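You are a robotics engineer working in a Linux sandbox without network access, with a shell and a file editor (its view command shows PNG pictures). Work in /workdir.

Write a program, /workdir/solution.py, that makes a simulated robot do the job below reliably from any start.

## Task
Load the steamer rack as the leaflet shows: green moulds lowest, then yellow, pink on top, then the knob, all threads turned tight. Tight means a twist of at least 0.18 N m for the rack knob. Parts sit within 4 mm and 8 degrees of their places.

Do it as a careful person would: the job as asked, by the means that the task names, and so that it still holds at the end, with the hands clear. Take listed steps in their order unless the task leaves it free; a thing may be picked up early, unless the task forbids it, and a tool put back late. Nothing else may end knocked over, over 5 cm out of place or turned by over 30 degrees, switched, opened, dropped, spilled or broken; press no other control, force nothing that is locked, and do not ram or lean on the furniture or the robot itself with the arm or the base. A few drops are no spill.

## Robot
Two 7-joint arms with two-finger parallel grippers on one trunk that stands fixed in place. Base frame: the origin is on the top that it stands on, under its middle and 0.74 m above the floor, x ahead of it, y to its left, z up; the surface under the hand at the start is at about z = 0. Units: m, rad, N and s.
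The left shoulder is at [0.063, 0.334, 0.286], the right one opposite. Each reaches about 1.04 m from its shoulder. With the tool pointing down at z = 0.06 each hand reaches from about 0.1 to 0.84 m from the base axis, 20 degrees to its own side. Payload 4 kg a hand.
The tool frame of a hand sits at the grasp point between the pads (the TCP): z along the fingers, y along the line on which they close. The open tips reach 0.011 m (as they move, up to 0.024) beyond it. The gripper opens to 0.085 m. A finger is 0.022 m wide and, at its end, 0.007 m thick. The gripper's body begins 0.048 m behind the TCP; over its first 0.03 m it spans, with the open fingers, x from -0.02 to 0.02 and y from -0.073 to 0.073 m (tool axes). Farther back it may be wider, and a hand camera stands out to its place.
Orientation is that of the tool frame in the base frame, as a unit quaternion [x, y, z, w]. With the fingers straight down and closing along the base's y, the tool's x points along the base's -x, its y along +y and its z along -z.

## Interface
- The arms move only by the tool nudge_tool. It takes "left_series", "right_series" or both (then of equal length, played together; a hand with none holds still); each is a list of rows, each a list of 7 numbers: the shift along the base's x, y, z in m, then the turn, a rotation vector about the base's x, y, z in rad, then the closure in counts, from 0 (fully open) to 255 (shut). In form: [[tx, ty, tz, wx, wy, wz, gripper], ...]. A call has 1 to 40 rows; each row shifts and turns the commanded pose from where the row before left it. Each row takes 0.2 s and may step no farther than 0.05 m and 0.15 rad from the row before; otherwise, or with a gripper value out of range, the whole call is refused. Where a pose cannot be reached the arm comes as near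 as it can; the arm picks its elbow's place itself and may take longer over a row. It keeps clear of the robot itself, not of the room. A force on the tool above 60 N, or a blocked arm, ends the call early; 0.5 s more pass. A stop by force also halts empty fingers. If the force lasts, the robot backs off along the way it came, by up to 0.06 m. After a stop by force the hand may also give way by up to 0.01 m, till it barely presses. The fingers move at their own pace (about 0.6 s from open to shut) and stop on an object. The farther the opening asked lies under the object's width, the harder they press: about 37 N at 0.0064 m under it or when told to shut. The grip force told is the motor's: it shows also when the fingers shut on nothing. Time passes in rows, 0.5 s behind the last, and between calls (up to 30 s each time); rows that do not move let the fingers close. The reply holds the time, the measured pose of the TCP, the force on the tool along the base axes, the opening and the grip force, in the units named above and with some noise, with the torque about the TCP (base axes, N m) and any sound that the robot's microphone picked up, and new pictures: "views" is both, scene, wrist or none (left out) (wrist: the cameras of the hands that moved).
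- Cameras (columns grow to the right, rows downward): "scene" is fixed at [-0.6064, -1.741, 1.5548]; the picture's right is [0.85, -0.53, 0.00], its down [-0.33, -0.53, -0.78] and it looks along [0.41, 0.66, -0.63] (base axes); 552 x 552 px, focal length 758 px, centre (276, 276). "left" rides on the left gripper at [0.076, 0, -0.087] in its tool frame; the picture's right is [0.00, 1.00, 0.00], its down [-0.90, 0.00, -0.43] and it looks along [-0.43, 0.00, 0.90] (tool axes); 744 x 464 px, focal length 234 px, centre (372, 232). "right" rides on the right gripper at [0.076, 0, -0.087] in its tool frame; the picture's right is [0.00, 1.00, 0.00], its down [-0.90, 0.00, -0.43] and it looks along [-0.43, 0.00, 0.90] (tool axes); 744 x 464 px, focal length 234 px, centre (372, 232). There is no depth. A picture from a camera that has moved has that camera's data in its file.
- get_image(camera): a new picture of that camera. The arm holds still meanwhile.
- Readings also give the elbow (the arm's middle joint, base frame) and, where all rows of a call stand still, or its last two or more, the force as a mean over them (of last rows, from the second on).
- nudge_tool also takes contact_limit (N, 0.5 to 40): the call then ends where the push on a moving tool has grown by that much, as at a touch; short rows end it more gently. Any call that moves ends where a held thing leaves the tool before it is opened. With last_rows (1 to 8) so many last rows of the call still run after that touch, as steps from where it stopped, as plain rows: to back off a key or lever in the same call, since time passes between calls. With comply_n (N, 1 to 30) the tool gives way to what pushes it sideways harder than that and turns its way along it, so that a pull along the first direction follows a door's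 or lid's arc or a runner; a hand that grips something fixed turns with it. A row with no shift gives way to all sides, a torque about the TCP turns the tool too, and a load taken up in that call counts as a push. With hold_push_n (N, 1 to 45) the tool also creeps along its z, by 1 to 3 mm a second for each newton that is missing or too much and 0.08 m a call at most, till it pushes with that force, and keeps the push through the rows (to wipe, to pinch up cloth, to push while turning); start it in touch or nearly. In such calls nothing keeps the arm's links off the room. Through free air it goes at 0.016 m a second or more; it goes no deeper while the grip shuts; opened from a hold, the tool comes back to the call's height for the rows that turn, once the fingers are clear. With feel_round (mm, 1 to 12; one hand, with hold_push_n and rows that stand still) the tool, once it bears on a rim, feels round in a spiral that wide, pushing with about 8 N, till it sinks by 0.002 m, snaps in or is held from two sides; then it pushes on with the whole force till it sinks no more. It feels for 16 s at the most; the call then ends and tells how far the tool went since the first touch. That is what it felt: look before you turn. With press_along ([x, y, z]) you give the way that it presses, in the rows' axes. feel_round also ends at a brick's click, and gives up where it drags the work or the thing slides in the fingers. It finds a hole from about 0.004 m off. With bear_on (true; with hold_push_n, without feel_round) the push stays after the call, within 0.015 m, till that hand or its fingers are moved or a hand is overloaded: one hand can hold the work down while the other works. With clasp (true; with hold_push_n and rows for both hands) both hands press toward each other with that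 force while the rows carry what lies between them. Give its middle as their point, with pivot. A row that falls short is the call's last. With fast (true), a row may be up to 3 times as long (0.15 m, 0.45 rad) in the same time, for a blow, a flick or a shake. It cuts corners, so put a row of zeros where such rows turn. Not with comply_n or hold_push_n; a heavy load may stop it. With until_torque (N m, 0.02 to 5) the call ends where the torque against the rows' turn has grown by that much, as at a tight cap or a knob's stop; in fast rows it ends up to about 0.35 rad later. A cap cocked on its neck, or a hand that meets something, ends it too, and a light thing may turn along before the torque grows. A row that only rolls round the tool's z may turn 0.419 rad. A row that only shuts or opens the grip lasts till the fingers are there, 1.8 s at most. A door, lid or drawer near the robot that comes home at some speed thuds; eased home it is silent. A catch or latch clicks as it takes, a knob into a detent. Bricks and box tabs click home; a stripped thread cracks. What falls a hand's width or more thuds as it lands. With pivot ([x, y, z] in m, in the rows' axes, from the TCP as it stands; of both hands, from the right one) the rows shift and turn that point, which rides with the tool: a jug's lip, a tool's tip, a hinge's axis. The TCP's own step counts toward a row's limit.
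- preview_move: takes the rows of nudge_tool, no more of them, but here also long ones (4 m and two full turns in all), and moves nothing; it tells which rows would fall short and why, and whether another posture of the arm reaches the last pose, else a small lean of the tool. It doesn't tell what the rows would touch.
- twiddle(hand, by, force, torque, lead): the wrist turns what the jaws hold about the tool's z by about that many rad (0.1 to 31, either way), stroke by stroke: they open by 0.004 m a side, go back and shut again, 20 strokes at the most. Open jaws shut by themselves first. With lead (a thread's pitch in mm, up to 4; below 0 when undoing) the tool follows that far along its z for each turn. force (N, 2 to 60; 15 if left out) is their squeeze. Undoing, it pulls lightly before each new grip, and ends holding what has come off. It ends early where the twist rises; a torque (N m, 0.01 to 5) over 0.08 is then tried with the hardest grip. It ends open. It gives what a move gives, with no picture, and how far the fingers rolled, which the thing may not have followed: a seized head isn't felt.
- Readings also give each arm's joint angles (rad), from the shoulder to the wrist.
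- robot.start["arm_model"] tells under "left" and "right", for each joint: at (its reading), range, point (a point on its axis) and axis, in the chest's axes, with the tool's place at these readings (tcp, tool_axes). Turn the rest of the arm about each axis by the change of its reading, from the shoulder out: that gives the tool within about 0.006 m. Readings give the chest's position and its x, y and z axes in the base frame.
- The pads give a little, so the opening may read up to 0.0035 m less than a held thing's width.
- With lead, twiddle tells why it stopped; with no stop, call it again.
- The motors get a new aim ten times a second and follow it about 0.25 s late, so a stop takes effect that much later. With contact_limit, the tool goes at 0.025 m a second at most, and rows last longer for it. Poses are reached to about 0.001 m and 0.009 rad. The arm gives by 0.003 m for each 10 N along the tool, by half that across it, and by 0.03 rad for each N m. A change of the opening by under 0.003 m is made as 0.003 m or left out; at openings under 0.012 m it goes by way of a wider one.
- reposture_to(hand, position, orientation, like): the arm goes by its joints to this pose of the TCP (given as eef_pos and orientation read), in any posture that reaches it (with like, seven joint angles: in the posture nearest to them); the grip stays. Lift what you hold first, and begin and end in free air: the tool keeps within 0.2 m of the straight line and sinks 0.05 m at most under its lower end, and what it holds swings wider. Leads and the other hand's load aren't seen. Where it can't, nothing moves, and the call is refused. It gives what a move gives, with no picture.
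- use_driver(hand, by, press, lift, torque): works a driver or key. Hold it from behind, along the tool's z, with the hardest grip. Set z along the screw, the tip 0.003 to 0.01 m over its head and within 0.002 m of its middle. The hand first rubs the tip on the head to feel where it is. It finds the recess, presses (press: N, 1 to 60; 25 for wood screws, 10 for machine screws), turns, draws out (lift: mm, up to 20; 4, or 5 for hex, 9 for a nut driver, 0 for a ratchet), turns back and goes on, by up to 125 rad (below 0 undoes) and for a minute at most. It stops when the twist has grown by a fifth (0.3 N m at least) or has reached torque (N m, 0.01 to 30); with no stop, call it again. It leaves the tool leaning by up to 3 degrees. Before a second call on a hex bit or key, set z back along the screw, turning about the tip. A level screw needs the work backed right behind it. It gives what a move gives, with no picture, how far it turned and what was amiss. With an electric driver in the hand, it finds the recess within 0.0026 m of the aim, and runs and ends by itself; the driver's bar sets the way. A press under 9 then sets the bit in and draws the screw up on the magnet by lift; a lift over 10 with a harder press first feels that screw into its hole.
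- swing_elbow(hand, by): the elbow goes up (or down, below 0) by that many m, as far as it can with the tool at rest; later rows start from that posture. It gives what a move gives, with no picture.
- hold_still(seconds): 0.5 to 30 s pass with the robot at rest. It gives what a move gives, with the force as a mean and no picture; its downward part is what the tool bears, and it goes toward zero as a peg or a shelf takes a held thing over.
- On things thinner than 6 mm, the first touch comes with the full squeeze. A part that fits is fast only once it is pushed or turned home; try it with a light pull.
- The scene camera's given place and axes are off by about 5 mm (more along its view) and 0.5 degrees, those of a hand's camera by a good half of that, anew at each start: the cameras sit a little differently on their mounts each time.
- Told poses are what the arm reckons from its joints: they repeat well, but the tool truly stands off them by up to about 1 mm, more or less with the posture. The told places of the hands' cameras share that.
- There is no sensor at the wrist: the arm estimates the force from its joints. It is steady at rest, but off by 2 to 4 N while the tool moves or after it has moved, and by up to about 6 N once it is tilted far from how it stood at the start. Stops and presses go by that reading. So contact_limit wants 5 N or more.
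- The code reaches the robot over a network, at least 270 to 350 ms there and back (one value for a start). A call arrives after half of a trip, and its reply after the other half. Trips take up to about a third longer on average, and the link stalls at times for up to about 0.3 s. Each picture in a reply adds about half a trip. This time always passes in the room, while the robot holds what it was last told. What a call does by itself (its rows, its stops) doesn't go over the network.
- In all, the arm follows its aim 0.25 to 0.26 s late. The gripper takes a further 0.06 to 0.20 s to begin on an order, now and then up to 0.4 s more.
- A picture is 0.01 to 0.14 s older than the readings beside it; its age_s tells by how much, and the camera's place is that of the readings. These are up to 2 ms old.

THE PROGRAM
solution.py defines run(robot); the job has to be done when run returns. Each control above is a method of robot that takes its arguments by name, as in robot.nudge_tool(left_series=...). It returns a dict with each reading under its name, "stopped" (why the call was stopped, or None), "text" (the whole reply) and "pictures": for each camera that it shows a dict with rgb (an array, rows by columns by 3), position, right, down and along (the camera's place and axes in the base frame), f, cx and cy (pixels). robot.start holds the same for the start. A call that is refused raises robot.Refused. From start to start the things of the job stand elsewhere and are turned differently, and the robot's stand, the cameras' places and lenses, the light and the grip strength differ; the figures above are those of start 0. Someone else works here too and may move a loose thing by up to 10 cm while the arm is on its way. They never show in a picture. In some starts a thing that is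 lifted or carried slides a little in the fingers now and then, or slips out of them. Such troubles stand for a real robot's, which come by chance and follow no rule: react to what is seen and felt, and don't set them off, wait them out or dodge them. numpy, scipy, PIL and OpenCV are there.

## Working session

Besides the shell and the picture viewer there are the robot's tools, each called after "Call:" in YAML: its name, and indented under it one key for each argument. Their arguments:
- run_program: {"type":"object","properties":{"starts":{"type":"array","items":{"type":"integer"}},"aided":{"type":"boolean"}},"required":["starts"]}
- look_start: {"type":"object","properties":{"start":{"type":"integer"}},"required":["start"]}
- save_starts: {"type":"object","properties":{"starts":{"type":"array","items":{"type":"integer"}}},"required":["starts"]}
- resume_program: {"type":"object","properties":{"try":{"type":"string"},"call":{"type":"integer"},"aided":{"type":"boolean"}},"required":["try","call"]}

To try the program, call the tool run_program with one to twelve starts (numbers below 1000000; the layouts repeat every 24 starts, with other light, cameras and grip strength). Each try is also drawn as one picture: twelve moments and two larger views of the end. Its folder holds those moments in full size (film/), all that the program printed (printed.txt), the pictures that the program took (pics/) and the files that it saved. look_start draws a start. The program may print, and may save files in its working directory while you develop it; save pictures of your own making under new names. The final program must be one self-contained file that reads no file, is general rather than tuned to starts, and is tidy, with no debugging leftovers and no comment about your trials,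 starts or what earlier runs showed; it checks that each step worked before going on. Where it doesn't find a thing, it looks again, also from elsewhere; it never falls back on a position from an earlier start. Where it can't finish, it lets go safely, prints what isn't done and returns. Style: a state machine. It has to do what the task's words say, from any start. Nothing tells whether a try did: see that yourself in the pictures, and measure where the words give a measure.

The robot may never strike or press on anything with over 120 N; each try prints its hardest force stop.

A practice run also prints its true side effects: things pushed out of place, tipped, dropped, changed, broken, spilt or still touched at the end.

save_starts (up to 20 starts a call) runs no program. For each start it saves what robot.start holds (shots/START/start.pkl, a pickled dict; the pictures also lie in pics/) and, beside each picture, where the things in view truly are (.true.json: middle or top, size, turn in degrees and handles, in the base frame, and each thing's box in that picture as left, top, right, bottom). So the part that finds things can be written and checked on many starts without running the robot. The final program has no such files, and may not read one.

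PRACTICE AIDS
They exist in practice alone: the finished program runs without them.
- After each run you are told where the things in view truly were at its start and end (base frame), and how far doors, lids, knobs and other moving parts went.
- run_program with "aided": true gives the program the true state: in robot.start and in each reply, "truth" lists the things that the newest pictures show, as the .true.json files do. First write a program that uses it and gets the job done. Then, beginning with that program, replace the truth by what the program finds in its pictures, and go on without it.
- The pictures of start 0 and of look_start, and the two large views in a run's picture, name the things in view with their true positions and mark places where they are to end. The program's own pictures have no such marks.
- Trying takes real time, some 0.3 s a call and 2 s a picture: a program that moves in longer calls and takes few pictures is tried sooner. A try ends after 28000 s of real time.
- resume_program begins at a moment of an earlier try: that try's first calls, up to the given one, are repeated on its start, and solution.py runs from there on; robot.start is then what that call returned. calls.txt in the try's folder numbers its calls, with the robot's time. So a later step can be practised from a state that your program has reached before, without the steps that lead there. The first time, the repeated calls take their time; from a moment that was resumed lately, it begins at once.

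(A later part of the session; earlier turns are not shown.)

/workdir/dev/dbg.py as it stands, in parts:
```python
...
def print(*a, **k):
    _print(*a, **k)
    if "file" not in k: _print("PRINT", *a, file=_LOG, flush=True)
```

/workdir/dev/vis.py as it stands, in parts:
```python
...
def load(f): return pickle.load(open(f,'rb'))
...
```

View /workdir/runs/019_start0/film.png

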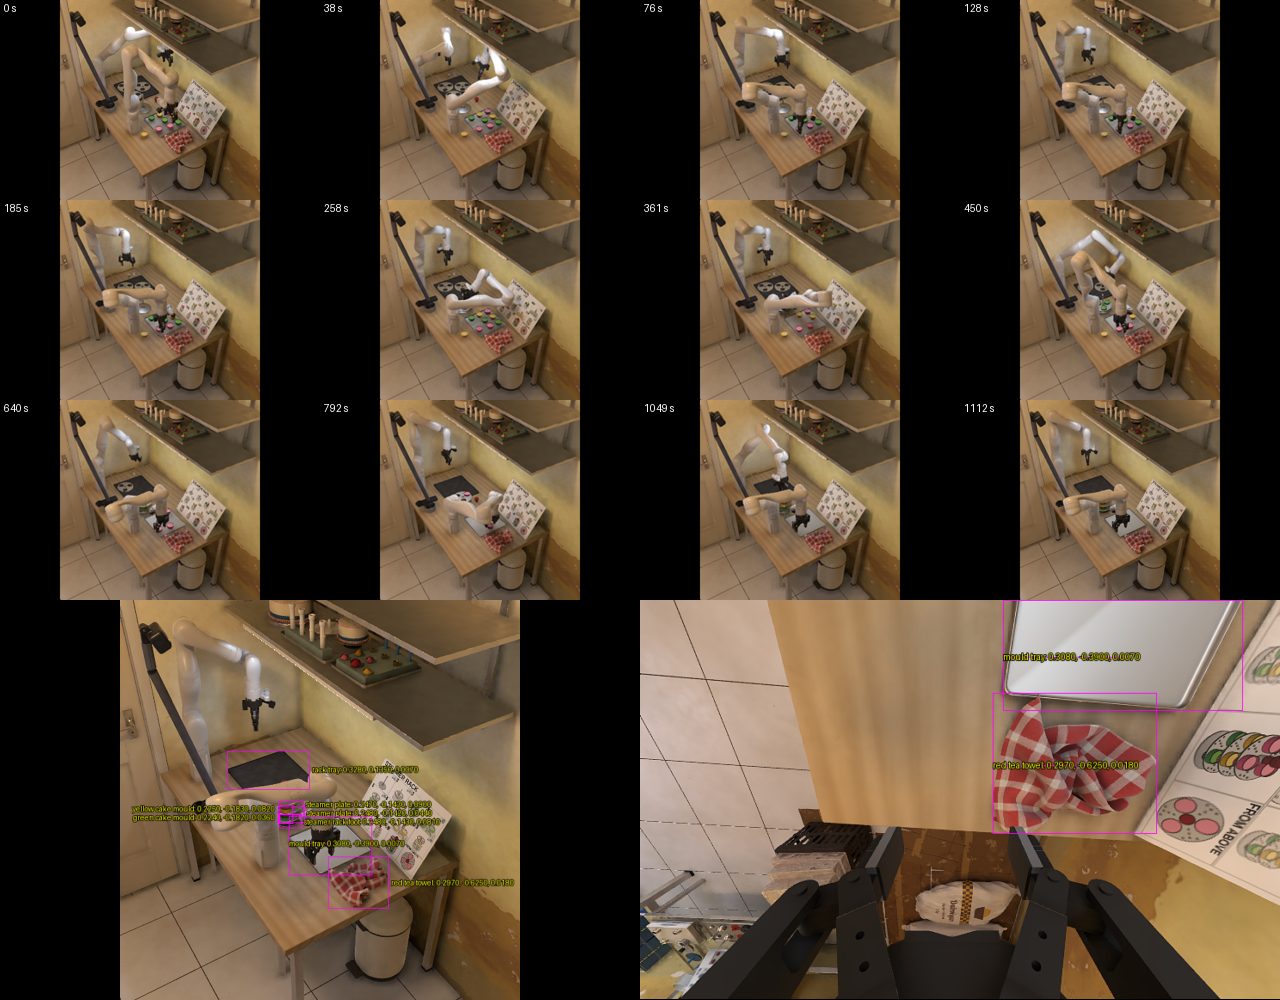

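```bash
cd /workdir; grep -n -B12 -A8 '^!!' runs/019_start0/log.txt | grep -v 'truth near' | cut -c1-300
```

```text
56-  #37 t144.9 r 2 {'contact_limit': 8} pos [0.2609 0.0458 0.0354] F [-2.3, 0.4, 2.0] M [-0.47, -0.29, 0.01] open 0.0395 grip 0.0 q [-0.15  1.42 -1.35  2.11  1.4   0.66  0.24] stop None 
57-  #38 t146.3 r 1 {} pos [0.261  0.0457 0.0356] F [-2.5, 0.6, 2.0] M [-0.4, -0.37, 0.01] open 0.0232 grip 36.5 q [-0.15  1.42 -1.35  2.12  1.4   0.65  0.24] stop None 
58-== carry (rack 0)
59-  #39 t147.8 r 3 {} pos [0.2619 0.0457 0.0456] F [-2.7, 0.1, -2.2] M [-0.16, -0.27, -0.07] open 0.0228 grip 36.8 q [-0.16  1.4  -1.38  2.11  1.36  0.67  0.25] stop None 
60-  #40 t149.3 r 3 {} pos [0.2623 0.046  0.1018] F [-3.8, -0.3, -1.9] M [-0.04, -0.28, -0.24] open 0.0228 grip 36.2 q [-0.18  1.33 -1.51  2.09  1.21  0.76  0.29] stop None 
61-  #41 t152.8 r 13 {} pos [ 0.2539 -0.1477  0.2189] F [-1.8, 3.3, -1.5] M [-0.52, -0.22, 0.21] open 0.0228 grip 36.4 q [-0.59  1.38 -1.99  2.04  0.69  1.41  0.86] stop None 
62-== align (rack 0)
63-  #42 shot s008 right
65-  fit plate n1 -> [ 0.2481 -0.1434] base 0.1874 yaw 15.5 d [-0.5 -1.2  0.1] match [0.86]
66-  rod [ 0.2483 -0.1427] 0.45 [ 0.4 -0.1]
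67-  fit foot n1 -> [ 0.2484 -0.1439] base 0.0000 yaw 0.0 d [ 0.1 -1.2  0. ] match [0.46]
68:!!  align Trouble('the rack is not where it was')
69-PRINT align: the rack is not where it was
70-== recover (rack 0)
71-== put_back (rack 0)
72-  #43 t157.0 r 13 {} pos [0.2624 0.0467 0.102 ] F [-2.9, 1.3, 1.8] M [-0.65, -0.6, -0.1] open 0.0228 grip 36.3 q [-0.18  1.33 -1.51  2.09  1.2   0.75  0.3 ] stop None 
73-  #44 t158.1 r 1 {} pos [0.2609 0.0466 0.1019] F [-2.6, 1.5, 1.8] M [-0.61, -0.6, -0.04] open 0.0228 grip 36.8 q [-0.17  1.32 -1.51  2.1   1.2   0.75  0.29] stop None 
74-  #45 t161.6 r 4 {'contact_limit': 8} pos [0.2629 0.0468 0.0356] F [-3.5, 1.9, 3.2] M [-0.35, -0.63, -0.05] open 0.0228 grip 36.6 q [-0.15  1.42 -1.35  2.11  1.39  0.65  0.26] stop None 
75-  #46 t163.2 r 1 {} pos [0.2624 0.0463 0.034 ] F [-3.0, 1.3, 1.4] M [-0.44, -0.51, -0.08] open 0.0391 grip 0.1 q [-0.15  1.42 -1.34  2.12  1.41  0.64  0.23] stop None 
76-  #47 t166.7 r 4 {'contact_limit': 15} pos [0.2621 0.0461 0.1005] F [-2.5, 0.4, -2.0] M [0.04, -0.39, -0.1] open 0.0391 grip 0.1 q [-0.18  1.32 -1.5   2.1   1.22  0.74  0.28] stop None 
--
338-  #171 t482.1 r 1 {} pos [ 0.1294 -0.6093  0.2162] F [0.4, 0.5, -1.0] M [-0.09, 0.05, 0.18] open 0.0684 grip 0.1 q [-2.42  0.27 -1.29  2.08  0.31  1.    1.08] stop None 
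339-  #172 t484.4 r other {'by': -0.06694742663783215} pos [ 0.1297 -0.6094  0.2164] F [0.8, 0.5, -0.7] M [-0.29, 0.33, 0.08] open 0.0684 grip 0.0 q [-2.45  0.66 -1.7   2.08  0.7   1.24  0.56] stop None 
340-  #173 t488.8 r 17 {} pos [ 0.0934 -0.4359  0.0993] F [-3.7, 0.6, 2.5] M [-0.55, -0.5, -0.46] open 0.0684 grip 0.1 q [-2.44  1.53 -1.7   2.31  0.76  1.53  1.42] stop None 
341-  #174 shot s029 right
343-  fit yellow mould n1 -> [ 0.0894 -0.4351] base 0.0042 yaw 0.0 d [-4.4 -0.8  0.2] match [0.67]
344-  fit yellow mould n4 -> [ 0.0889 -0.435 ] base -0.0020 yaw 0.0 d [-0.5  0.1 -6.2] match [0.7]
345-  fit yellow mould n1 -> [ 0.0887 -0.4353] base 0.0000 yaw 0.0 d [-0.1 -0.3  0. ] match [0.8]
346-== grasp (rack 6)
347-  #175 t491.4 r 2 {} pos [ 0.0866 -0.4419  0.07  ] F [-2.5, 2.1, 2.8] M [-0.69, -0.23, -0.17] open 0.0684 grip 0.2 q [-2.46  1.61 -1.64  2.3   0.86  1.56  1.44] stop None 
348-  #176 t493.3 r 2 {'contact_limit': 8} pos [ 0.0864 -0.4415  0.0447] F [-2.5, 2.0, 2.2] M [-0.5, -0.41, -0.47] open 0.0684 grip 0.0 q [-2.46  1.66 -1.57  2.31  0.94  1.55  1.46] stop None 
349-  #177 t494.8 r 1 {} pos [ 0.0864 -0.4416  0.0448] F [-2.5, 1.9, 2.1] M [-0.48, -0.41, -0.47] open 0.0485 grip 0.1 q [-2.46  1.65 -1.57  2.31  0.94  1.55  1.46] stop None 
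350:!!  grasp Trouble('the yellow mould is not in the fingers')
351-PRINT grasp: the yellow mould is not in the fingers
352-== recover (rack 6)
353-  #178 t496.1 r 1 {} pos [ 0.0863 -0.4416  0.0448] F [-2.6, 2.0, 2.2] M [-0.49, -0.41, -0.48] open 0.0684 grip 0.0 q [-2.46  1.65 -1.57  2.31  0.94  1.55  1.46] stop None 
354-  #179 t499.1 r 3 {'contact_limit': 15} pos [ 0.0872 -0.4419  0.0991] F [-3.5, 1.5, 1.5] M [-0.45, -0.42, -0.34] open 0.0684 grip 0.1 q [-2.45  1.54 -1.7   2.29  0.77  1.57  1.44] stop None 
355-== search (rack 6)
356-  #180 shot s030 right
357-    TRUTH NEW PLACE yellow cake mould [0.14, -0.398, 0.017] -104.0 0
```

```bash
cd /workdir; grep -n -B9 -A3 '^!!' runs/019_start2/log.txt | grep -v 'truth near' | cut -c1-330 | head -120
```

```text
214-  #113 shot s019 left
216-  fit spacer n1 -> [0.2319 0.4911] base -0.0032 yaw -0.0 d [-0.1  1.3 -5.2] match [0.93]
217-  fit spacer n4 -> [0.2318 0.491 ] base 0.0004 yaw -0.0 d [-0.2 -0.1  3.6] match [0.92]
218-  fit spacer n1 -> [0.2319 0.4911] base 0.0004 yaw -0.0 d [0.2 0.1 0. ] match [0.9]
219-== grasp (rack 4)
220-  #114 t250.7 l 2 {} pos [0.2404 0.4895 0.0657] F [0.2, -0.5, -1.6] M [0.06, 0.25, -0.04] open 0.0393 grip 0.1 q [ 0.46  1.1   1.22  2.11  2.61 -1.06  1.36] stop None 
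221-  #115 t252.5 l 2 {'contact_limit': 8} pos [0.2402 0.4887 0.0406] F [1.0, 0.6, -1.9] M [-0.01, 0.34, 0.12] open 0.0393 grip 0.1 q [ 0.44  1.14  1.16  2.12  2.56 -1.01  1.36] stop None 
222-  #116 t253.9 l 1 {} pos [0.2404 0.4888 0.0408] F [1.0, 0.6, -1.9] M [-0.01, 0.33, 0.12] open 0.0105 grip 0.0 q [ 0.44  1.14  1.16  2.12  2.56 -1.01  1.36] stop None 
223:!!  grasp Trouble('the spacer is not in the fingers')
224-PRINT grasp: the spacer is not in the fingers
225-== recover (rack 4)
226-  #117 t255.2 l 1 {} pos [0.2404 0.4888 0.0408] F [1.0, 0.6, -1.8] M [0.0, 0.34, 0.12] open 0.0384 grip 0.1 q [ 0.44  1.14  1.16  2.12  2.56 -1.01  1.36] stop None 
--
655-== carry (rack 13)
656-  #336 t764.9 l 3 {} pos [ 0.0029 -0.2245  0.0557] F [-0.3, 0.0, -2.8] M [-0.11, 0.15, 0.0] open 0.0512 grip 16.9 q [ 0.78  1.23 -1.26  1.82  1.41  0.69 -0.21] stop None 
657-  #337 t766.5 l 4 {} pos [ 0.0053 -0.2244  0.1161] F [1.5, -2.1, -3.0] M [0.13, 0.44, -0.23] open 0.0512 grip 17.4 q [ 0.74  1.16 -1.38  1.79  1.25  0.79 -0.12] stop None 
658-  #338 t770.8 l 17 {} pos [ 0.2433 -0.0549  0.2183] F [0.4, 1.0, -2.9] M [-0.44, 0.06, 0.0] open 0.0512 grip 16.9 q [-0.12  0.96 -1.72  2.06  1.03  0.89 -0.12] stop None 
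659-== align (rack 13)
660-  #339 shot s052 left
662-  fit pink mould n1 -> [ 0.2421 -0.062 ] base 0.1724 yaw 30.0 d [-0.5 -0.7  0. ] match [0.79]
663-  disc plate None
664:!!  align Trouble('the rack is not where it was')
665-PRINT align: the rack is not where it was
666-== recover (rack 13)
667-== put_back (rack 13)
--
731-  #385 t939.7 l 21 {} pos [0.2799 0.5012 0.2166] F [0.5, -1.6, -1.6] M [0.24, 0.01, -0.27] open 0.0685 grip 0.0 q [-2.62 -0.28 -1.65  2.11 -0.34  1.03  0.58] stop None 
732-  plan left pink mould [-0.0017 -0.2297] -> [ 0.2397 -0.0611] az 165->225 tilt 30 cost 4.27 legs 9 cpu 9.2
733-== approach (rack 13)
734-  #386 t949.6 l 1 {} pos [0.28   0.5011 0.2167] F [0.5, -1.6, -1.5] M [0.22, 0.01, -0.26] open 0.0685 grip 0.1 q [-2.62 -0.28 -1.65  2.11 -0.33  1.03  0.58] stop None 
735-  #387 t952.1 l 7 {} pos [0.2665 0.3641 0.2164] F [1.2, 1.8, -1.6] M [-0.27, 0.21, -0.16] open 0.0685 grip 0.0 q [-1.74 -0.5  -1.03  2.29 -0.48  1.13  0.39] stop None 
736-  #388 t954.1 l other {'by': 0.035328315757077955} pos [0.2663 0.3641 0.2162] F [1.3, 0.6, -1.5] M [-0.19, 0.08, -0.12] open 0.0685 grip 0.1 q [-1.46 -0.31 -0.98  2.29 -0.3   1.01  0.07] stop None 
737-  #389 t956.9 l 7 {} pos [0.2518 0.2349 0.2241] F [-0.6, 0.8, -0.9] M [-0.17, 0.01, -0.1] open 0.0685 grip 0.1 q [-0.96 -0.75 -0.94  2.32 -0.51  1.09 -0.32] stop None 
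738-  #390 t959.8 l other {'by': 0.09445350974635625} pos [0.252  0.2354 0.2244] F [-1.8, -2.8, -0.7] M [0.35, -0.18, -0.08] open 0.0685 grip 0.0 q [-0.43 -0.33 -0.94  2.32 -0.02  0.89 -1.09] stop None 
739-  #391 t964.5 l 24 {} pos [-0.0277  0.1076  0.2247] F [-0.1, 3.8, 0.2] M [-0.48, 0.17, -0.34] open 0.0685 grip 0.1 q [-0.12 -1.1  -1.39  1.85 -0.44  1.66 -1.63] stop None ["left hand out of reach, approached as far as the arm can: row 18 (row 18: the arm would meet the robot's body; short by 0.023 m and 0.07 rad)"]
740:!!  approach Trouble('the left hand did not arrive: it fell short')
741-PRINT approach: the left hand did not arrive: it fell short
742-== recover (rack 13)
743-  #392 t965.5 l 1 {} pos [-0.0276  0.1078  0.2248] F [-0.2, 3.7, 0.2] M [-0.48, 0.16, -0.35] open 0.0685 grip 0.1 q [-0.12 -1.1  -1.39  1.85 -0.44  1.66 -1.63] stop None 
744-== search (rack 13)
745-== choose (rack 13)
746-  #393 t968.9 l other {'by': 0.13215728824806133} pos [-0.0276  0.1078  0.2249] F [-2.0, 0.1, -1.0] M [-0.07, -0.36, -0.2] open 0.0685 grip 0.1 q [-0.17 -0.69 -1.88  1.85 -0.16  1.47 -2.15] stop None 
747-  #394 t976.6 l 31 {} pos [0.3241 0.2209 0.2642] F [-1.2, -1.8, 0.6] M [-0.01, -0.2, -0.17] open 0.0685 grip 0.0 q [-0.22  0.09 -0.74  1.95  0.15  1.2  -2.34] stop None 
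748-  #395 t978.8 l 7 {} pos [0.3397 0.2908 0.2173] F [0.6, -0.3, 0.4] M [-0.12, 0.02, -0.05] open 0.0685 grip 0.1 q [-0.38  0.08 -0.54  2.11  0.05  0.96 -2.55] stop None 
749-  plan left pink mould [-0.0017 -0.2297] -> [ 0.2397 -0.0611] az 165->225 tilt 30 cost 3.47 legs 7 cpu 10.4
750-== approach (rack 13)
751-  #396 t989.0 l 1 {} pos [0.3396 0.2907 0.2173] F [0.6, -0.5, 0.5] M [-0.09, 0.03, -0.05] open 0.0685 grip 0.1 q [-0.38  0.08 -0.54  2.11  0.05  0.96 -2.55] stop None 
752-  #397 t995.0 l 30 {} pos [-0.0681  0.0492  0.2618] F [1.6, 1.4, 0.0] M [-0.17, 0.36, -0.13] open 0.0685 grip 0.1 q [ 0.03 -1.02 -0.87  2.12 -0.9   1.55 -2.47] stop None ["left hand out of reach, approached as far as the arm can: row 25 (row 25: the arm would meet the robot's body; short by 0.018 m and 0.052 rad)"]
753:!!  approach Trouble('the left hand did not arrive: it fell short')
754-PRINT approach: the left hand did not arrive: it fell short
755-== recover (rack 13)
756-  #398 t996.0 l 1 {} pos [-0.068   0.0493  0.2618] F [1.5, 1.5, 0.1] M [-0.2, 0.34, -0.12] open 0.0685 grip 0.1 q [ 0.03 -1.02 -0.87  2.12 -0.9   1.55 -2.47] stop None 
--
761-  plan left pink mould [-0.0017 -0.2297] -> [ 0.2397 -0.0611] az 135->240 tilt 20 cost 4.77 legs 11 cpu 7.7
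762-== approach (rack 13)
763-  #401 t1015.3 l 1 {} pos [0.2799 0.5004 0.2172] F [0.5, -0.2, -0.2] M [0.05, -0.1, -0.08] open 0.0685 grip 0.1 q [-0.22  0.04  0.46  2.14 -0.02  0.96  2.63] stop None 
764-  #402 t1019.0 l 13 {} pos [0.1307 0.4419 0.3137] F [0.2, -0.1, -1.1] M [-0.06, 0.09, -0.23] open 0.0685 grip 0.1 q [-0.05 -0.76  0.18  2.26  0.31  1.43  2.39] stop None 
765-  #403 t1021.9 l other {'by': -0.02854771270580358} pos [0.1309 0.442  0.3137] F [0.3, 0.0, -1.1] M [-0.1, 0.11, -0.22] open 0.0685 grip 0.1 q [-0.04 -0.76  0.19  2.26  0.32  1.43  2.38] stop None 
766-  #404 t1024.7 l other {'by': -0.029039803066306043} pos [0.1309 0.442  0.3137] F [0.3, 0.1, -1.0] M [-0.11, 0.12, -0.22] open 0.0685 grip 0.1 q [-0.04 -0.76  0.19  2.26  0.32  1.43  2.38] stop None 
767-  #405 t1027.6 l other {'by': -0.029039803066306043} pos [0.1309 0.442  0.3137] F [0.3, 0.0, -1.1] M [-0.1, 0.11, -0.22] open 0.0685 grip 0.0 q [-0.04 -0.76  0.19  2.26  0.32  1.43  2.38] stop None 
768-  #406 t1030.4 l other {'by': -0.029039803066306043} pos [0.1309 0.442  0.3137] F [0.3, 0.0, -1.0] M [-0.1, 0.1, -0.22] open 0.0685 grip 0.0 q [-0.04 -0.76  0.19  2.26  0.32  1.43  2.38] stop None 
769-  #407 t1033.2 l other {'by': -0.029039803066306043} pos [0.1309 0.442  0.3137] F [0.3, 0.0, -1.0] M [-0.1, 0.1, -0.23] open 0.0685 grip 0.0 q [-0.04 -0.76  0.19  2.26  0.32  1.43  2.38] stop None 
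770:!!  approach Trouble('the left arm has no room to go on')
771-PRINT approach: the left arm has no room to go on
772-== recover (rack 13)
773-  #408 t1034.4 l 1 {} pos [0.1309 0.442  0.3137] F [0.3, 0.0, -1.0] M [-0.1, 0.09, -0.22] open 0.0685 grip 0.2 q [-0.04 -0.76  0.19  2.26  0.32  1.43  2.38] stop None 
--
858-  fit plate n1 -> [ 0.2401 -0.0155] base 0.1260 yaw 28.8 d [-0.5 -0.4  0. ] match [0.83]
859-  #457 t1169.0 l 4 {} pos [ 0.2406 -0.0145  0.2358] F [-1.5, -1.4, -0.7] M [0.12, -0.16, -0.17] open 0.0376 grip 38.3 q [ 1.56  0.29  0.62  1.8  -0.19  1.1  -1.66] stop None 
860-== seat (rack 14)
861-  #458 t1170.6 l 1 {'contact_limit': 8} pos [ 0.2407 -0.0144  0.2165] F [0.2, -1.3, 0.0] M [0.26, 0.01, -0.06] open 0.0376 grip 37.5 q [ 1.55  0.32  0.61  1.84 -0.21  1.05 -1.65] stop None 
862-  #459 t1172.3 l 2 {'contact_limit': 8} pos [ 0.2395 -0.0148  0.2036] F [-3.6, 1.4, -0.8] M [-0.2, -0.02, -0.15] open 0.0376 grip 38.0 q [ 1.54  0.33  0.6   1.87 -0.22  1.01 -1.63] stop stopped in row 2 (left hand): the force on the tool changed by as much as was asked; the commanded pose now lies on the row's line, as far a
863-== screw (rack 14)
864-  #460 t1182.7 l other {'by': 11.88, 'lead': 1.5} pos [ 0.2392 -0.0148  0.2023] F [1.0, 0.2, -9.6] M [-0.21, 0.23, -0.16] open 0.0376 grip 37.2 q [ 0.52  0.42 -0.79  1.83  0.35  1.03  3.08] stop the arm was blocked (upper arm on something outside); the commanded pose is now the measured one ['the left upper arm leant on some
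865-== tighten (rack 14)
866-  #461 t1184.6 l 1 {} pos [ 0.2382 -0.0158  0.2028] F [-1.3, -0.8, -3.0] M [-0.02, -0.08, -0.31] open 0.0531 grip 0.1 q [ 0.51  0.42 -0.8   1.84  0.36  1.03  3.07] stop None ['the left upper arm leant on something, up to 45 N', 'hardest press of base, trunk or arm so far: 45 N', 'stops so far: 1']
867:!!  tighten Trouble('the left arm has no room to go on')
868-PRINT tighten: the left arm has no room to go on
869-== recover (rack 14)
870-  #462 t1185.7 l 1 {} pos [ 0.2382 -0.0156  0.2026] F [-1.3, -0.8, -3.0] M [-0.01, -0.08, -0.3] open 0.0531 grip 0.0 q [ 0.51  0.42 -0.8   1.84  0.36  1.03  3.07] stop None ['the left upper arm leant on something, up to 5 N', 'hardest press of base, trunk or arm so far: 45 N', 'stops so far: 1']
871:!!  recover Trouble('the left arm has no room to go on')
872-PRINT recover: the left arm has no room to go on
873-== recover (rack 14)
874-  #463 t1186.7 l 1 {} pos [ 0.2382 -0.0156  0.2026] F [-1.4, -0.8, -3.0] M [-0.01, -0.09, -0.31] open 0.0531 grip 0.0 q [ 0.51  0.42 -0.8   1.84  0.36  1.03  3.07] stop None ['the left upper arm leant on something, up to 5 N', 'hardest press of base, trunk or arm so far: 45 N', 'stops so far: 1']
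875:!!  recover Trouble('the left arm has no room to go on')
876-PRINT recover: the left arm has no room to go on
877-== recover (rack 14)
878-  #464 t1187.8 l 1 {} pos [ 0.2382 -0.0156  0.2026] F [-1.4, -0.8, -3.0] M [-0.01, -0.08, -0.31] open 0.0531 grip 0.0 q [ 0.51  0.42 -0.8   1.84  0.36  1.03  3.07] stop None ['the left upper arm leant on something, up to 5 N', 'hardest press of base, trunk or arm so far: 45 N', 'stops so far: 1']
879:!!  recover Trouble('the left arm has no room to go on')
880-PRINT recover: the left arm has no room to go on
881-== recover (rack 14)
882-  #465 t1188.8 l 1 {} pos [ 0.2382 -0.0156  0.2026] F [-1.4, -0.8, -3.0] M [-0.01, -0.09, -0.31] open 0.0531 grip 0.0 q [ 0.51  0.42 -0.8   1.84  0.36  1.03  3.07] stop None ['the left upper arm leant on something, up to 5 N', 'hardest press of base, trunk or arm so far: 45 N', 'stops so far: 1']
883:!!  recover Trouble('the left arm has no room to go on')
884-PRINT recover: the left arm has no room to go on
885-== recover (rack 14)
886-  #466 t1189.8 l 1 {} pos [ 0.2382 -0.0156  0.2026] F [-1.4, -0.8, -2.9] M [-0.02, -0.09, -0.31] open 0.0531 grip 0.0 q [ 0.51  0.42 -0.8   1.84  0.36  1.03  3.07] stop None ['the left upper arm leant on something, up to 5 N', 'hardest press of base, trunk or arm so far: 45 N', 'stops so far: 1']
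887:!!  recover Trouble('the left arm has no room to go on')
888-PRINT recover: the left arm has no room to go on
889-== recover (rack 14)
890-  #467 t1190.9 l 1 {} pos [ 0.2382 -0.0156  0.2026] F [-1.4, -0.8, -2.9] M [-0.01, -0.08, -0.32] open 0.0531 grip 0.0 q [ 0.51  0.42 -0.8   1.84  0.36  1.03  3.07] stop None ['the left upper arm leant on something, up to 5 N', 'hardest press of base, trunk or arm so far: 45 N', 'stops so far: 1']
891:!!  recover Trouble('the left arm has no room to go on')
892-PRINT recover: the left arm has no room to go on
893-== recover (rack 14)
894-  #468 t1192.0 l 1 {} pos [ 0.2382 -0.0156  0.2026] F [-1.4, -0.8, -3.0] M [-0.01, -0.09, -0.32] open 0.0531 grip 0.1 q [ 0.51  0.42 -0.8   1.84  0.36  1.03  3.07] stop None ['the left upper arm leant on something, up to 5 N', 'hardest press of base, trunk or arm so far: 45 N', 'stops so far: 1']
895:!!  recover Trouble('the left arm has no room to go on')
896-PRINT recover: the left arm has no room to go on
897-== recover (rack 14)
898-  #469 t1193.1 l 1 {} pos [ 0.2382 -0.0156  0.2026] F [-1.3, -0.8, -3.0] M [-0.01, -0.1, -0.32] open 0.0531 grip 0.1 q [ 0.51  0.42 -0.8   1.84  0.36  1.03  3.07] stop None ['the left upper arm leant on something, up to 5 N', 'hardest press of base, trunk or arm so far: 45 N', 'stops so far: 1']
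899:!!  recover Trouble('the left arm has no room to go on')
900-PRINT recover: the left arm has no room to go on
901-== give_up (rack 14)
902-PRINT Not done: knob
```

```bash
cd /workdir; for s in 0 2 7 12; do echo start $s; grep -A1 '^  rod' runs/019_start$s/log.txt | grep -v '^--' | paste - - | cut -c1-170; done; cat dev/show.py
```

```text
start 0
  rod [ 0.2483 -0.1427] 0.45 [ 0.4 -0.1]	  fit foot n1 -> [ 0.2484 -0.1439] base 0.0000 yaw 0.0 d [ 0.1 -1.2  0. ] match [0.46]
  rod [ 0.2482 -0.1427] 0.32 [ 0.1 -0.1]	  fit foot n1 -> [ 0.249  -0.1436] base 0.0000 yaw 0.0 d [ 0.8 -0.8  0. ] match [0.64]
  rod [ 0.2477 -0.1417] 0.64 [-0.5  1. ]	  fit plate n1 -> [ 0.2481 -0.1418] base 0.0340 yaw 9.8 d [ 0.4 -0.   0. ] match [0.84]
  rod [ 0.2478 -0.143 ] 0.38 [ 0.1 -1.3]	  fit plate n1 -> [ 0.2483 -0.1421] base 0.0340 yaw 17.0 d [0.5 0.9 0. ] match [0.61]
  rod [ 0.2484 -0.1417] 0.79 [0.6 1.3]	  fit plate n1 -> [ 0.2479 -0.1426] base 0.0800 yaw 13.1 d [-0.5 -0.9  0. ] match [0.79]
  rod [ 0.2477 -0.1434] 0.47 [-0.7 -1.7]	  fit plate n1 -> [ 0.2474 -0.1442] base 0.0800 yaw 12.1 d [-0.2 -0.8  0. ] match [0.5]
  rod [ 0.2481 -0.1422] 0.89 [0.4 1.2]	  fit plate n1 -> [ 0.2482 -0.1427] base 0.1260 yaw 5.7 d [ 0.1 -0.5  0. ] match [0.59]
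start 2
  rod [ 0.2403 -0.0148] 0.47 [0.4 0.6]	  fit foot n1 -> [ 0.2404 -0.0145] base 0.0000 yaw -0.0 d [0.  0.3 0. ] match [0.58]
  rod [ 0.2411 -0.0155] 0.39 [ 0.8 -0.7]	  fit plate n1 -> [ 0.2416 -0.0148] base 0.0340 yaw 27.6 d [0.5 0.7 0. ] match [0.76]
  rod [ 0.2404 -0.0148] 0.79 [-0.7  0.7]	  fit plate n1 -> [ 0.2411 -0.0146] base 0.0340 yaw 27.7 d [0.6 0.2 0. ] match [0.74]
  rod [ 0.2415 -0.015 ] 0.78 [ 1.1 -0.2]	  fit plate n1 -> [ 0.2406 -0.0155] base 0.0800 yaw 20.5 d [-0.9 -0.5  0. ] match [0.86]
  rod [ 0.2407 -0.0145] 0.72 [-0.8  0.5]	  fit plate n1 -> [ 0.2403 -0.0155] base 0.0800 yaw 27.9 d [-0.4 -1.   0. ] match [0.8]
  rod [ 0.2406 -0.0151] 0.95 [-0.1 -0.6]	  fit plate n1 -> [ 0.2401 -0.0155] base 0.1260 yaw 28.8 d [-0.5 -0.4  0. ] match [0.83]
start 7
  rod [0.404  0.0027] 0.91 [-1.1  0.5]	  fit foot n1 -> [0.4044 0.0029] base 0.0000 yaw -0.0 d [0.4 0.2 0. ] match [0.58]
  rod [0.4035 0.0015] 0.71 [-0.5 -1.2]	  fit plate n1 -> [0.4043 0.0012] base 0.0340 yaw 6.6 d [ 0.8 -0.3  0. ] match [0.9]
  rod [0.4036 0.0022] 0.92 [0.1 0.7]	  fit plate n1 -> [0.4037 0.0021] base 0.0340 yaw -0.4 d [ 0.1 -0.1  0. ] match [0.57]
  rod [0.4037 0.0019] 0.81 [ 0.1 -0.3]	  fit plate n1 -> [0.4045 0.0013] base 0.0800 yaw 7.0 d [ 0.8 -0.6  0. ] match [0.88]
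  rod [0.4037 0.0024] 0.89 [0.  0.5]	  fit plate n1 -> [0.4037 0.0021] base 0.0800 yaw -0.0 d [-0.  -0.3  0. ] match [0.65]
  rod [0.4034 0.0021] 0.74 [-0.3 -0.3]	  fit plate n1 -> [0.4043 0.0017] base 0.1260 yaw 1.6 d [ 0.9 -0.4  0. ] match [0.88]
start 12
  rod [0.2915 0.0048] 0.47 [1.8 0.7]	  fit foot n1 -> [0.291  0.0055] base 0.0000 yaw -0.0 d [-0.5  0.7  0. ] match [0.58]
  rod [0.2898 0.005 ] 0.68 [-1.7  0.2]	  fit plate n1 -> [0.2893 0.0048] base 0.0340 yaw 4.1 d [-0.6 -0.2  0. ] match [0.83]
  rod [0.2896 0.0042] 0.47 [-0.2 -0.8]	  fit plate n1 -> [0.2901 0.0038] base 0.0340 yaw -3.2 d [ 0.4 -0.4  0. ] match [0.63]
  rod [0.2899 0.005 ] 0.62 [0.3 0.8]	  fit plate n1 -> [0.2889 0.0048] base 0.0800 yaw -2.6 d [-1.  -0.2  0. ] match [0.79]
  rod [0.291  0.0052] 0.54 [1.1 0.2]	  fit plate n1 -> [0.2903 0.0041] base 0.0800 yaw -0.2 d [-0.7 -1.1  0. ] match [0.61]
  rod [0.291  0.0046] 0.79 [ 0.  -0.6]	  fit plate n1 -> [0.2903 0.0043] base 0.1260 yaw 1.7 d [-0.7 -0.2  0. ] match [0.71]
import sys,pickle,numpy as np,cv2,glob
# show.py cols scale [run/]n[:box] ...   run like 014_start1
cols=int(sys.argv[1]); sc=float(sys.argv[2]); ims=[]; box=None
for a in sys.argv[3:]:
    if '/' in a: d,a=a.split('/'); d=glob.glob(f'/workdir/runs/{d.replace("s","_start")}')[0]
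    n,*b=a.split(':'); im=np.asarray(pickle.load(open(f'{d}/s{int(n):03d}.pkl','rb'))['picture']['rgb'])[...,::-1]
    if b: box=list(map(int,b[0].split(',')))
    if box: im=im[box[1]:box[3],box[0]:box[2]]
    im=cv2.resize(im,None,fx=sc,fy=sc,interpolation=cv2.INTER_CUBIC if sc>1 else cv2.INTER_AREA); cv2.putText(im,d.split('start')[1]+'/'+n,(3,14),0,.5,(255,255,0)); ims.append(im)
while len(ims)%cols: ims.append(ims[0]*0)
cv2.imwrite('/workdir/pics/z.png',np.vstack([np.hstack(ims[i:i+cols]) for i in range(0,len(ims),cols)]))
```

```bash
cd /workdir; for s in 0 7 12; do echo start $s; grep -A40 '^== seat (rack 14' runs/019_start$s/log.txt | grep -v 'truth near' | sed 's/ M \[[^]]*\]//' | cut -c1-420 | head -22; done; grep '#460' runs/019_start2/log.txt; python3 - <<'E'
import pickle
s=pickle.load(open('/workdir/shots/2/start.pkl','rb')); print(s['arm_model']['left']['range'])
E
```

```text
start 0
== seat (rack 14)
  #333 t878.8 l 1 {'contact_limit': 8} pos [ 0.2494 -0.1425  0.2175] F [-0.4, 2.5, 0.8] open 0.0376 grip 37.3 q [ 1.45  0.56  0.44  1.43 -0.25  1.21 -0.46] stop None 
  #334 t880.8 l 2 {'contact_limit': 8} pos [ 0.2486 -0.1434  0.2044] F [0.7, 2.1, 1.2] open 0.0376 grip 36.8 q [ 1.45  0.58  0.43  1.45 -0.25  1.17 -0.46] stop stopped in row 2 (left hand): the force on the tool changed by as much as was asked; the commanded pose now lies on the row's line, as far along as the tool got ["stopped in row 2 (left hand): the force on the tool changed by as much as was asked; the commande
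== screw (rack 14)
  #335 t931.1 l other {'by': 11.88, 'lead': 1.5} pos [ 0.2484 -0.1429  0.2018] F [0.6, 2.2, -0.9] open 0.0553 grip 0.0 q [ 0.83  0.65 -0.62  1.41  0.39  1.21  1.48] stop None ['fingers rolled: 11.886', 'strokes: 5']
  #336 t932.8 l 1 {} pos [ 0.2484 -0.1429  0.2018] F [0.6, 2.2, -0.9] open 0.0524 grip 0.0 q [ 0.83  0.65 -0.62  1.41  0.39  1.21  1.48] stop None 
  #337 t939.5 l 29 {} pos [ 0.2486 -0.1427  0.2021] F [0.2, 3.9, -0.5] open 0.0524 grip 0.0 q [ 1.17  0.56 -0.03  1.44  0.02  1.14 -0.68] stop None 
  #338 t989.3 l other {'by': 11.88, 'lead': 1.5} pos [ 0.2477 -0.1427  0.1995] F [-0.2, 2.1, -0.3] open 0.0557 grip 0.0 q [ 0.8   0.65 -0.69  1.44  0.44  1.18  1.44] stop None ['fingers rolled: 11.886', 'strokes: 5']
  #339 t990.9 l 1 {} pos [ 0.2477 -0.1427  0.1996] F [-0.2, 2.1, -0.3] open 0.0524 grip 0.1 q [ 0.8   0.65 -0.69  1.44  0.44  1.18  1.44] stop None 
  #340 t997.6 l 29 {} pos [ 0.2473 -0.143   0.1996] F [-0.5, 2.7, -0.3] open 0.0524 grip 0.1 q [ 1.14  0.57 -0.08  1.44  0.04  1.14 -0.7 ] stop None 
  #341 t1048.8 l other {'by': 11.88, 'lead': 1.5} pos [ 0.2485 -0.1432  0.1974] F [1.1, 2.2, -0.1] open 0.0564 grip 0.0 q [ 0.79  0.68 -0.7   1.42  0.44  1.21  1.44] stop None ['fingers rolled: 11.886', 'strokes: 5']
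  #342 t1050.4 l 1 {} pos [ 0.2485 -0.1432  0.1973] F [1.1, 2.3, -0.1] open 0.0532 grip 0.0 q [ 0.79  0.68 -0.7   1.42  0.44  1.21  1.44] stop None 
  #343 t1057.1 l 29 {} pos [ 0.2482 -0.1438  0.1964] F [0.6, 5.1, -0.3] open 0.0532 grip 0.1 q [ 1.14  0.57 -0.09  1.44  0.06  1.13 -0.71] stop None 
  #344 t1090.9 l other {'by': 11.88, 'lead': 1.5} pos [ 0.2477 -0.1432  0.1966] F [0.9, 2.8, 1.0] open 0.0564 grip 0.0 q [ 1.2   0.57  0.02  1.45 -0.01  1.13 -1.16] stop it turns too hard, or the strokes slip, at about 0.47 N m ['fingers rolled: 2.618', 'strokes: 5', 'stopped: it turns too hard, or the strokes slip, at about 0.47 N m']
== tighten (rack 14)
  #345 t1092.6 l 1 {} pos [ 0.2477 -0.1432  0.1966] F [0.9, 2.8, 0.9] open 0.0532 grip 0.0 q [ 1.2   0.57  0.02  1.45 -0.01  1.13 -1.16] stop None 
  #346 t1097.1 l 18 {} pos [ 0.2482 -0.1432  0.1967] F [1.0, 3.7, 0.5] open 0.0532 grip 0.1 q [ 0.97  0.6  -0.36  1.44  0.22  1.15  0.16] stop None 
  #347 t1099.1 l 1 {} pos [ 0.2479 -0.1433  0.1971] F [2.0, 3.7, 0.7] open 0.038 grip 36.6 q [ 0.97  0.6  -0.36  1.44  0.22  1.15  0.16] stop None 
  #348 t1102.2 l 34 {'hold_push_n': 14, 'until_torque': 0.45} pos [ 0.248  -0.1433  0.1971] F [2.2, 4.3, 0.0] open 0.038 grip 36.8 q [ 0.97  0.6  -0.36  1.44  0.22  1.14  0.18] stop stopped in row 7 (left hand): the torque grew by the amount asked; the commanded pose is now the measured one ['stopped in row 7 (left hand): the torque grew by the amount asked; the commanded pose is now the measured one']
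== release (rack 14)
  #349 t1103.8 l 1 {} pos [ 0.2479 -0.1432  0.197 ] F [2.1, 4.4, -0.4] open 0.0532 grip 0.2 q [ 0.97  0.6  -0.36  1.44  0.22  1.14  0.17] stop None 
  #350 t1105.6 l 4 {} pos [ 0.2484 -0.1429  0.2566] F [0.6, 2.6, 0.5] open 0.0532 grip 0.1 q [ 0.97  0.55 -0.38  1.33  0.2   1.31  0.19] stop None 
start 7
== seat (rack 14)
  #282 t640.2 l 1 {'contact_limit': 8} pos [0.404  0.0001 0.2168] F [0.3, 1.3, 1.1] open 0.0374 grip 35.5 q [ 0.61  0.49 -0.23  1.53  0.12  1.14 -0.87] stop None 
  #283 t642.1 l 2 {'contact_limit': 8} pos [0.4037 0.0009 0.2038] F [0.0, 2.5, -0.9] open 0.0374 grip 35.8 q [ 0.61  0.5  -0.23  1.56  0.13  1.1  -0.87] stop stopped in row 2 (left hand): the force on the tool changed by as much as was asked; the commanded pose now lies on the row's line, as far along as the tool got ["stopped in row 2 (left hand): the force on the tool changed by as much as was asked; the commanded 
== screw (rack 14)
  #284 t691.3 l other {'by': 11.88, 'lead': 1.5} pos [0.4047 0.0007 0.1999] F [-0.8, 0.3, -0.5] open 0.0551 grip 0.1 q [ 0.33  0.61 -0.71  1.53  0.41  1.18  1.34] stop None ['fingers rolled: 11.886', 'strokes: 5']
  #285 t692.9 l 1 {} pos [0.4047 0.0007 0.1999] F [-1.0, 0.3, -0.6] open 0.0526 grip 0.0 q [ 0.33  0.61 -0.71  1.53  0.41  1.18  1.34] stop None 
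  #286 t699.5 l 29 {} pos [0.4043 0.0008 0.1995] F [-1.4, 1.3, 0.7] open 0.0526 grip 0.0 q [ 0.7   0.5  -0.09  1.56  0.05  1.08 -0.8 ] stop None 
  #287 t749.1 l other {'by': 11.88, 'lead': 1.5} pos [0.4041 0.001  0.1965] F [-0.1, 2.5, 0.4] open 0.0554 grip 0.1 q [ 0.36  0.58 -0.65  1.57  0.39  1.12  1.35] stop None ['fingers rolled: 11.886', 'strokes: 5']
  #288 t750.7 l 1 {} pos [0.4041 0.001  0.1965] F [0.2, 2.2, 0.3] open 0.0526 grip 0.1 q [ 0.36  0.58 -0.65  1.57  0.39  1.12  1.35] stop None 
  #289 t757.3 l 29 {} pos [0.4043 0.0013 0.1969] F [-0.9, 1.6, -1.8] open 0.0526 grip 0.1 q [ 0.72  0.5  -0.04  1.56  0.01  1.09 -0.77] stop None 
  #290 t808.4 l other {'by': 11.88, 'lead': 1.5} pos [0.4048 0.0005 0.1937] F [-0.3, 0.1, 1.3] open 0.0554 grip 0.1 q [ 0.34  0.61 -0.68  1.53  0.4   1.16  1.36] stop None ['fingers rolled: 11.886', 'strokes: 5']
  #291 t809.9 l 1 {} pos [0.4048 0.0005 0.1936] F [-0.2, 0.1, 1.4] open 0.0526 grip 0.0 q [ 0.34  0.61 -0.68  1.53  0.4   1.16  1.36] stop None 
  #292 t816.5 l 29 {} pos [ 0.4045 -0.0001  0.1936] F [-0.6, 0.8, 0.6] open 0.0526 grip 0.2 q [ 0.73  0.5  -0.06  1.58  0.04  1.05 -0.8 ] stop None 
  #293 t850.7 l other {'by': 11.88, 'lead': 1.5} pos [0.4048 0.0015 0.1941] F [-0.9, 1.5, 0.0] open 0.0554 grip 0.0 q [ 0.8   0.49  0.05  1.59 -0.01  1.05 -1.15] stop it turns too hard, or the strokes slip, at about 0.53 N m ['fingers rolled: 2.723', 'strokes: 5', 'stopped: it turns too hard, or the strokes slip, at about 0.53 N m']
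== tighten (rack 14)
  #294 t852.2 l 1 {} pos [0.4048 0.0015 0.1941] F [-0.9, 1.2, 0.1] open 0.0526 grip 0.1 q [ 0.8   0.49  0.05  1.59 -0.01  1.05 -1.15] stop None 
  #295 t856.4 l 17 {} pos [0.4047 0.0018 0.1941] F [-1.3, 1.1, -0.8] open 0.0526 grip 0.1 q [ 0.56  0.51 -0.3   1.59  0.17  1.05  0.09] stop None 
  #296 t858.2 l 1 {} pos [0.4046 0.0016 0.1943] F [-0.9, 0.4, -0.6] open 0.0374 grip 35.8 q [ 0.56  0.51 -0.3   1.59  0.17  1.05  0.09] stop None 
  #297 t860.1 l 34 {'hold_push_n': 14, 'until_torque': 0.45} pos [0.4046 0.0016 0.1943] F [-0.9, 0.4, 0.2] open 0.0374 grip 35.4 q [ 0.56  0.51 -0.3   1.59  0.17  1.05  0.1 ] stop stopped in row 4 (left hand): the torque grew by the amount asked; the commanded pose is now the measured one ['stopped in row 4 (left hand): the torque grew by the amount asked; the commanded pose is now the measured one']
== release (rack 14)
  #298 t861.4 l 1 {} pos [0.4046 0.0016 0.1942] F [-0.8, 0.3, -0.3] open 0.0533 grip 0.0 q [ 0.56  0.51 -0.3   1.59  0.17  1.05  0.1 ] stop None 
  #299 t863.0 l 4 {} pos [0.4043 0.0015 0.2545] F [-1.0, 1.1, -0.5] open 0.0533 grip 0.1 q [ 0.55  0.45 -0.32  1.48  0.14  1.22  0.12] stop None 
start 12
== seat (rack 14)
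  #283 t642.1 l 1 {'contact_limit': 8} pos [0.2922 0.0049 0.2171] F [0.2, 0.0, -0.5] open 0.0378 grip 22.9 q [ 0.54  0.37 -0.56  1.78  0.22  1.06 -0.91] stop None 
  #284 t644.0 l 2 {'contact_limit': 8} pos [0.2924 0.0052 0.2025] F [0.7, -0.1, 1.7] open 0.0378 grip 23.1 q [ 0.55  0.39 -0.55  1.8   0.24  1.02 -0.92] stop stopped in row 2 (left hand): the force on the tool changed by as much as was asked; the commanded pose now lies on the row's line, as far along as the tool got ["stopped in row 2 (left hand): the force on the tool changed by as much as was asked; the commanded 
== screw (rack 14)
  #285 t693.2 l other {'by': 11.88, 'lead': 1.5} pos [0.2907 0.0056 0.201 ] F [0.0, -0.1, -0.9] open 0.0557 grip 0.1 q [ 0.3   0.49 -0.93  1.81  0.45  1.07  1.32] stop None ['fingers rolled: 11.886', 'strokes: 5']
  #286 t694.8 l 1 {} pos [0.2907 0.0056 0.201 ] F [-0.2, -0.3, -1.1] open 0.0525 grip 0.0 q [ 0.3   0.49 -0.93  1.81  0.45  1.07  1.32] stop None 
  #287 t701.4 l 29 {} pos [0.2914 0.0061 0.2003] F [0.2, -1.0, -1.4] open 0.0528 grip 0.1 q [ 0.7   0.36 -0.31  1.81  0.12  1.   -0.79] stop None 
  #288 t752.4 l other {'by': 11.88, 'lead': 1.5} pos [0.2913 0.0055 0.1987] F [0.5, -0.5, -0.5] open 0.0557 grip 0.0 q [ 0.32  0.49 -0.9   1.8   0.43  1.07  1.34] stop None ['fingers rolled: 11.886', 'strokes: 5']
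  #289 t753.4 l 1 {} pos [0.2913 0.0055 0.1987] F [0.4, -0.6, -0.6] open 0.0525 grip 0.0 q [ 0.32  0.49 -0.9   1.8   0.43  1.07  1.34] stop None 
  #290 t760.0 l 29 {} pos [0.2909 0.0053 0.1984] F [0.2, 0.3, -0.8] open 0.0525 grip 0.0 q [ 0.74  0.35 -0.28  1.82  0.12  0.98 -0.81] stop None 
  #291 t810.7 l other {'by': 11.88, 'lead': 1.5} pos [0.2908 0.0057 0.197 ] F [0.7, -0.6, -0.8] open 0.057 grip 0.0 q [ 0.34  0.48 -0.87  1.82  0.42  1.04  1.35] stop None ['fingers rolled: 11.886', 'strokes: 5']
  #292 t812.2 l 1 {} pos [0.2908 0.0057 0.197 ] F [0.7, -0.4, -0.9] open 0.0538 grip 0.1 q [ 0.34  0.48 -0.87  1.82  0.42  1.04  1.35] stop None 
  #293 t818.9 l 29 {} pos [0.2912 0.0055 0.1969] F [0.3, 0.1, -1.1] open 0.0538 grip 0.1 q [ 0.75  0.35 -0.26  1.82  0.1   0.98 -0.78] stop None 
  #294 t844.9 l other {'by': 11.88, 'lead': 1.5} pos [0.2913 0.0055 0.196 ] F [1.1, 0.2, 0.0] open 0.057 grip 0.1 q [ 0.63  0.37 -0.43  1.82  0.18  0.98 -0.06] stop it turns too hard, or the strokes slip, at about 0.48 N m ['fingers rolled: 2.88', 'strokes: 4', 'stopped: it turns too hard, or the strokes slip, at about 0.48 N m']
== tighten (rack 14)
  #295 t846.4 l 1 {} pos [0.2913 0.0055 0.196 ] F [0.9, 0.5, 0.2] open 0.0538 grip 0.0 q [ 0.63  0.37 -0.43  1.82  0.18  0.98 -0.06] stop None 
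  #296 t847.9 l 3 {} pos [0.2913 0.0057 0.196 ] F [0.5, 0.4, -0.4] open 0.0538 grip 0.2 q [ 0.6   0.38 -0.47  1.82  0.2   0.98  0.11] stop None 
  #297 t849.3 l 1 {} pos [0.2912 0.0056 0.196 ] F [0.7, 0.4, -0.1] open 0.0381 grip 22.9 q [ 0.6   0.38 -0.47  1.82  0.2   0.98  0.11] stop None 
  #298 t854.1 l 34 {'hold_push_n': 14, 'until_torque': 0.45} pos [0.2914 0.0049 0.1953] F [0.6, 0.9, 0.2] open 0.0378 grip 22.7 q [ 0.58  0.38 -0.5   1.83  0.21  0.98  0.2 ] stop stopped in row 12 (left hand): the torque grew by the amount asked; the commanded pose is now the measured one ['stopped in row 12 (left hand): the torque grew by the amount asked; the commanded pose is now the measured one']
== release (rack 14)
  #299 t855.5 l 1 {} pos [0.2914 0.0049 0.1953] F [0.5, 0.9, 0.1] open 0.0538 grip 0.0 q [ 0.58  0.38 -0.5   1.83  0.21  0.98  0.2 ] stop None 
  #300 t857.2 l 4 {} pos [0.2914 0.0047 0.256 ] F [0.3, 0.2, -0.6] open 0.0538 grip 0.1 q [ 0.55  0.31 -0.52  1.71  0.16  1.16  0.25] stop None 
  #460 t1182.7 l other {'by': 11.88, 'lead': 1.5} pos [ 0.2392 -0.0148  0.2023] F [1.0, 0.2, -9.6] M [-0.21, 0.23, -0.16] open 0.0376 grip 37.2 q [ 0.52  0.42 -0.79  1.83  0.35  1.03  3.08] stop the arm was blocked (upper arm on something outside); the commanded pose is now the measured one ['the left upper arm leant on something, up to 42 N', 'hardest press of base, trunk or arm so far: 35 N', 'stops so far: 1', 'stopped: the arm was blocked (upper arm on something outside); the commanded pose is now the measured one']
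[[-3.05433, 3.05433], [-2.19911, 2.19911], [-3.05433, 3.05433], [0.03491, 2.53073], [-3.05433, 3.05433], [-2.04204, 2.04204], [-3.05433, 3.05433]]
```

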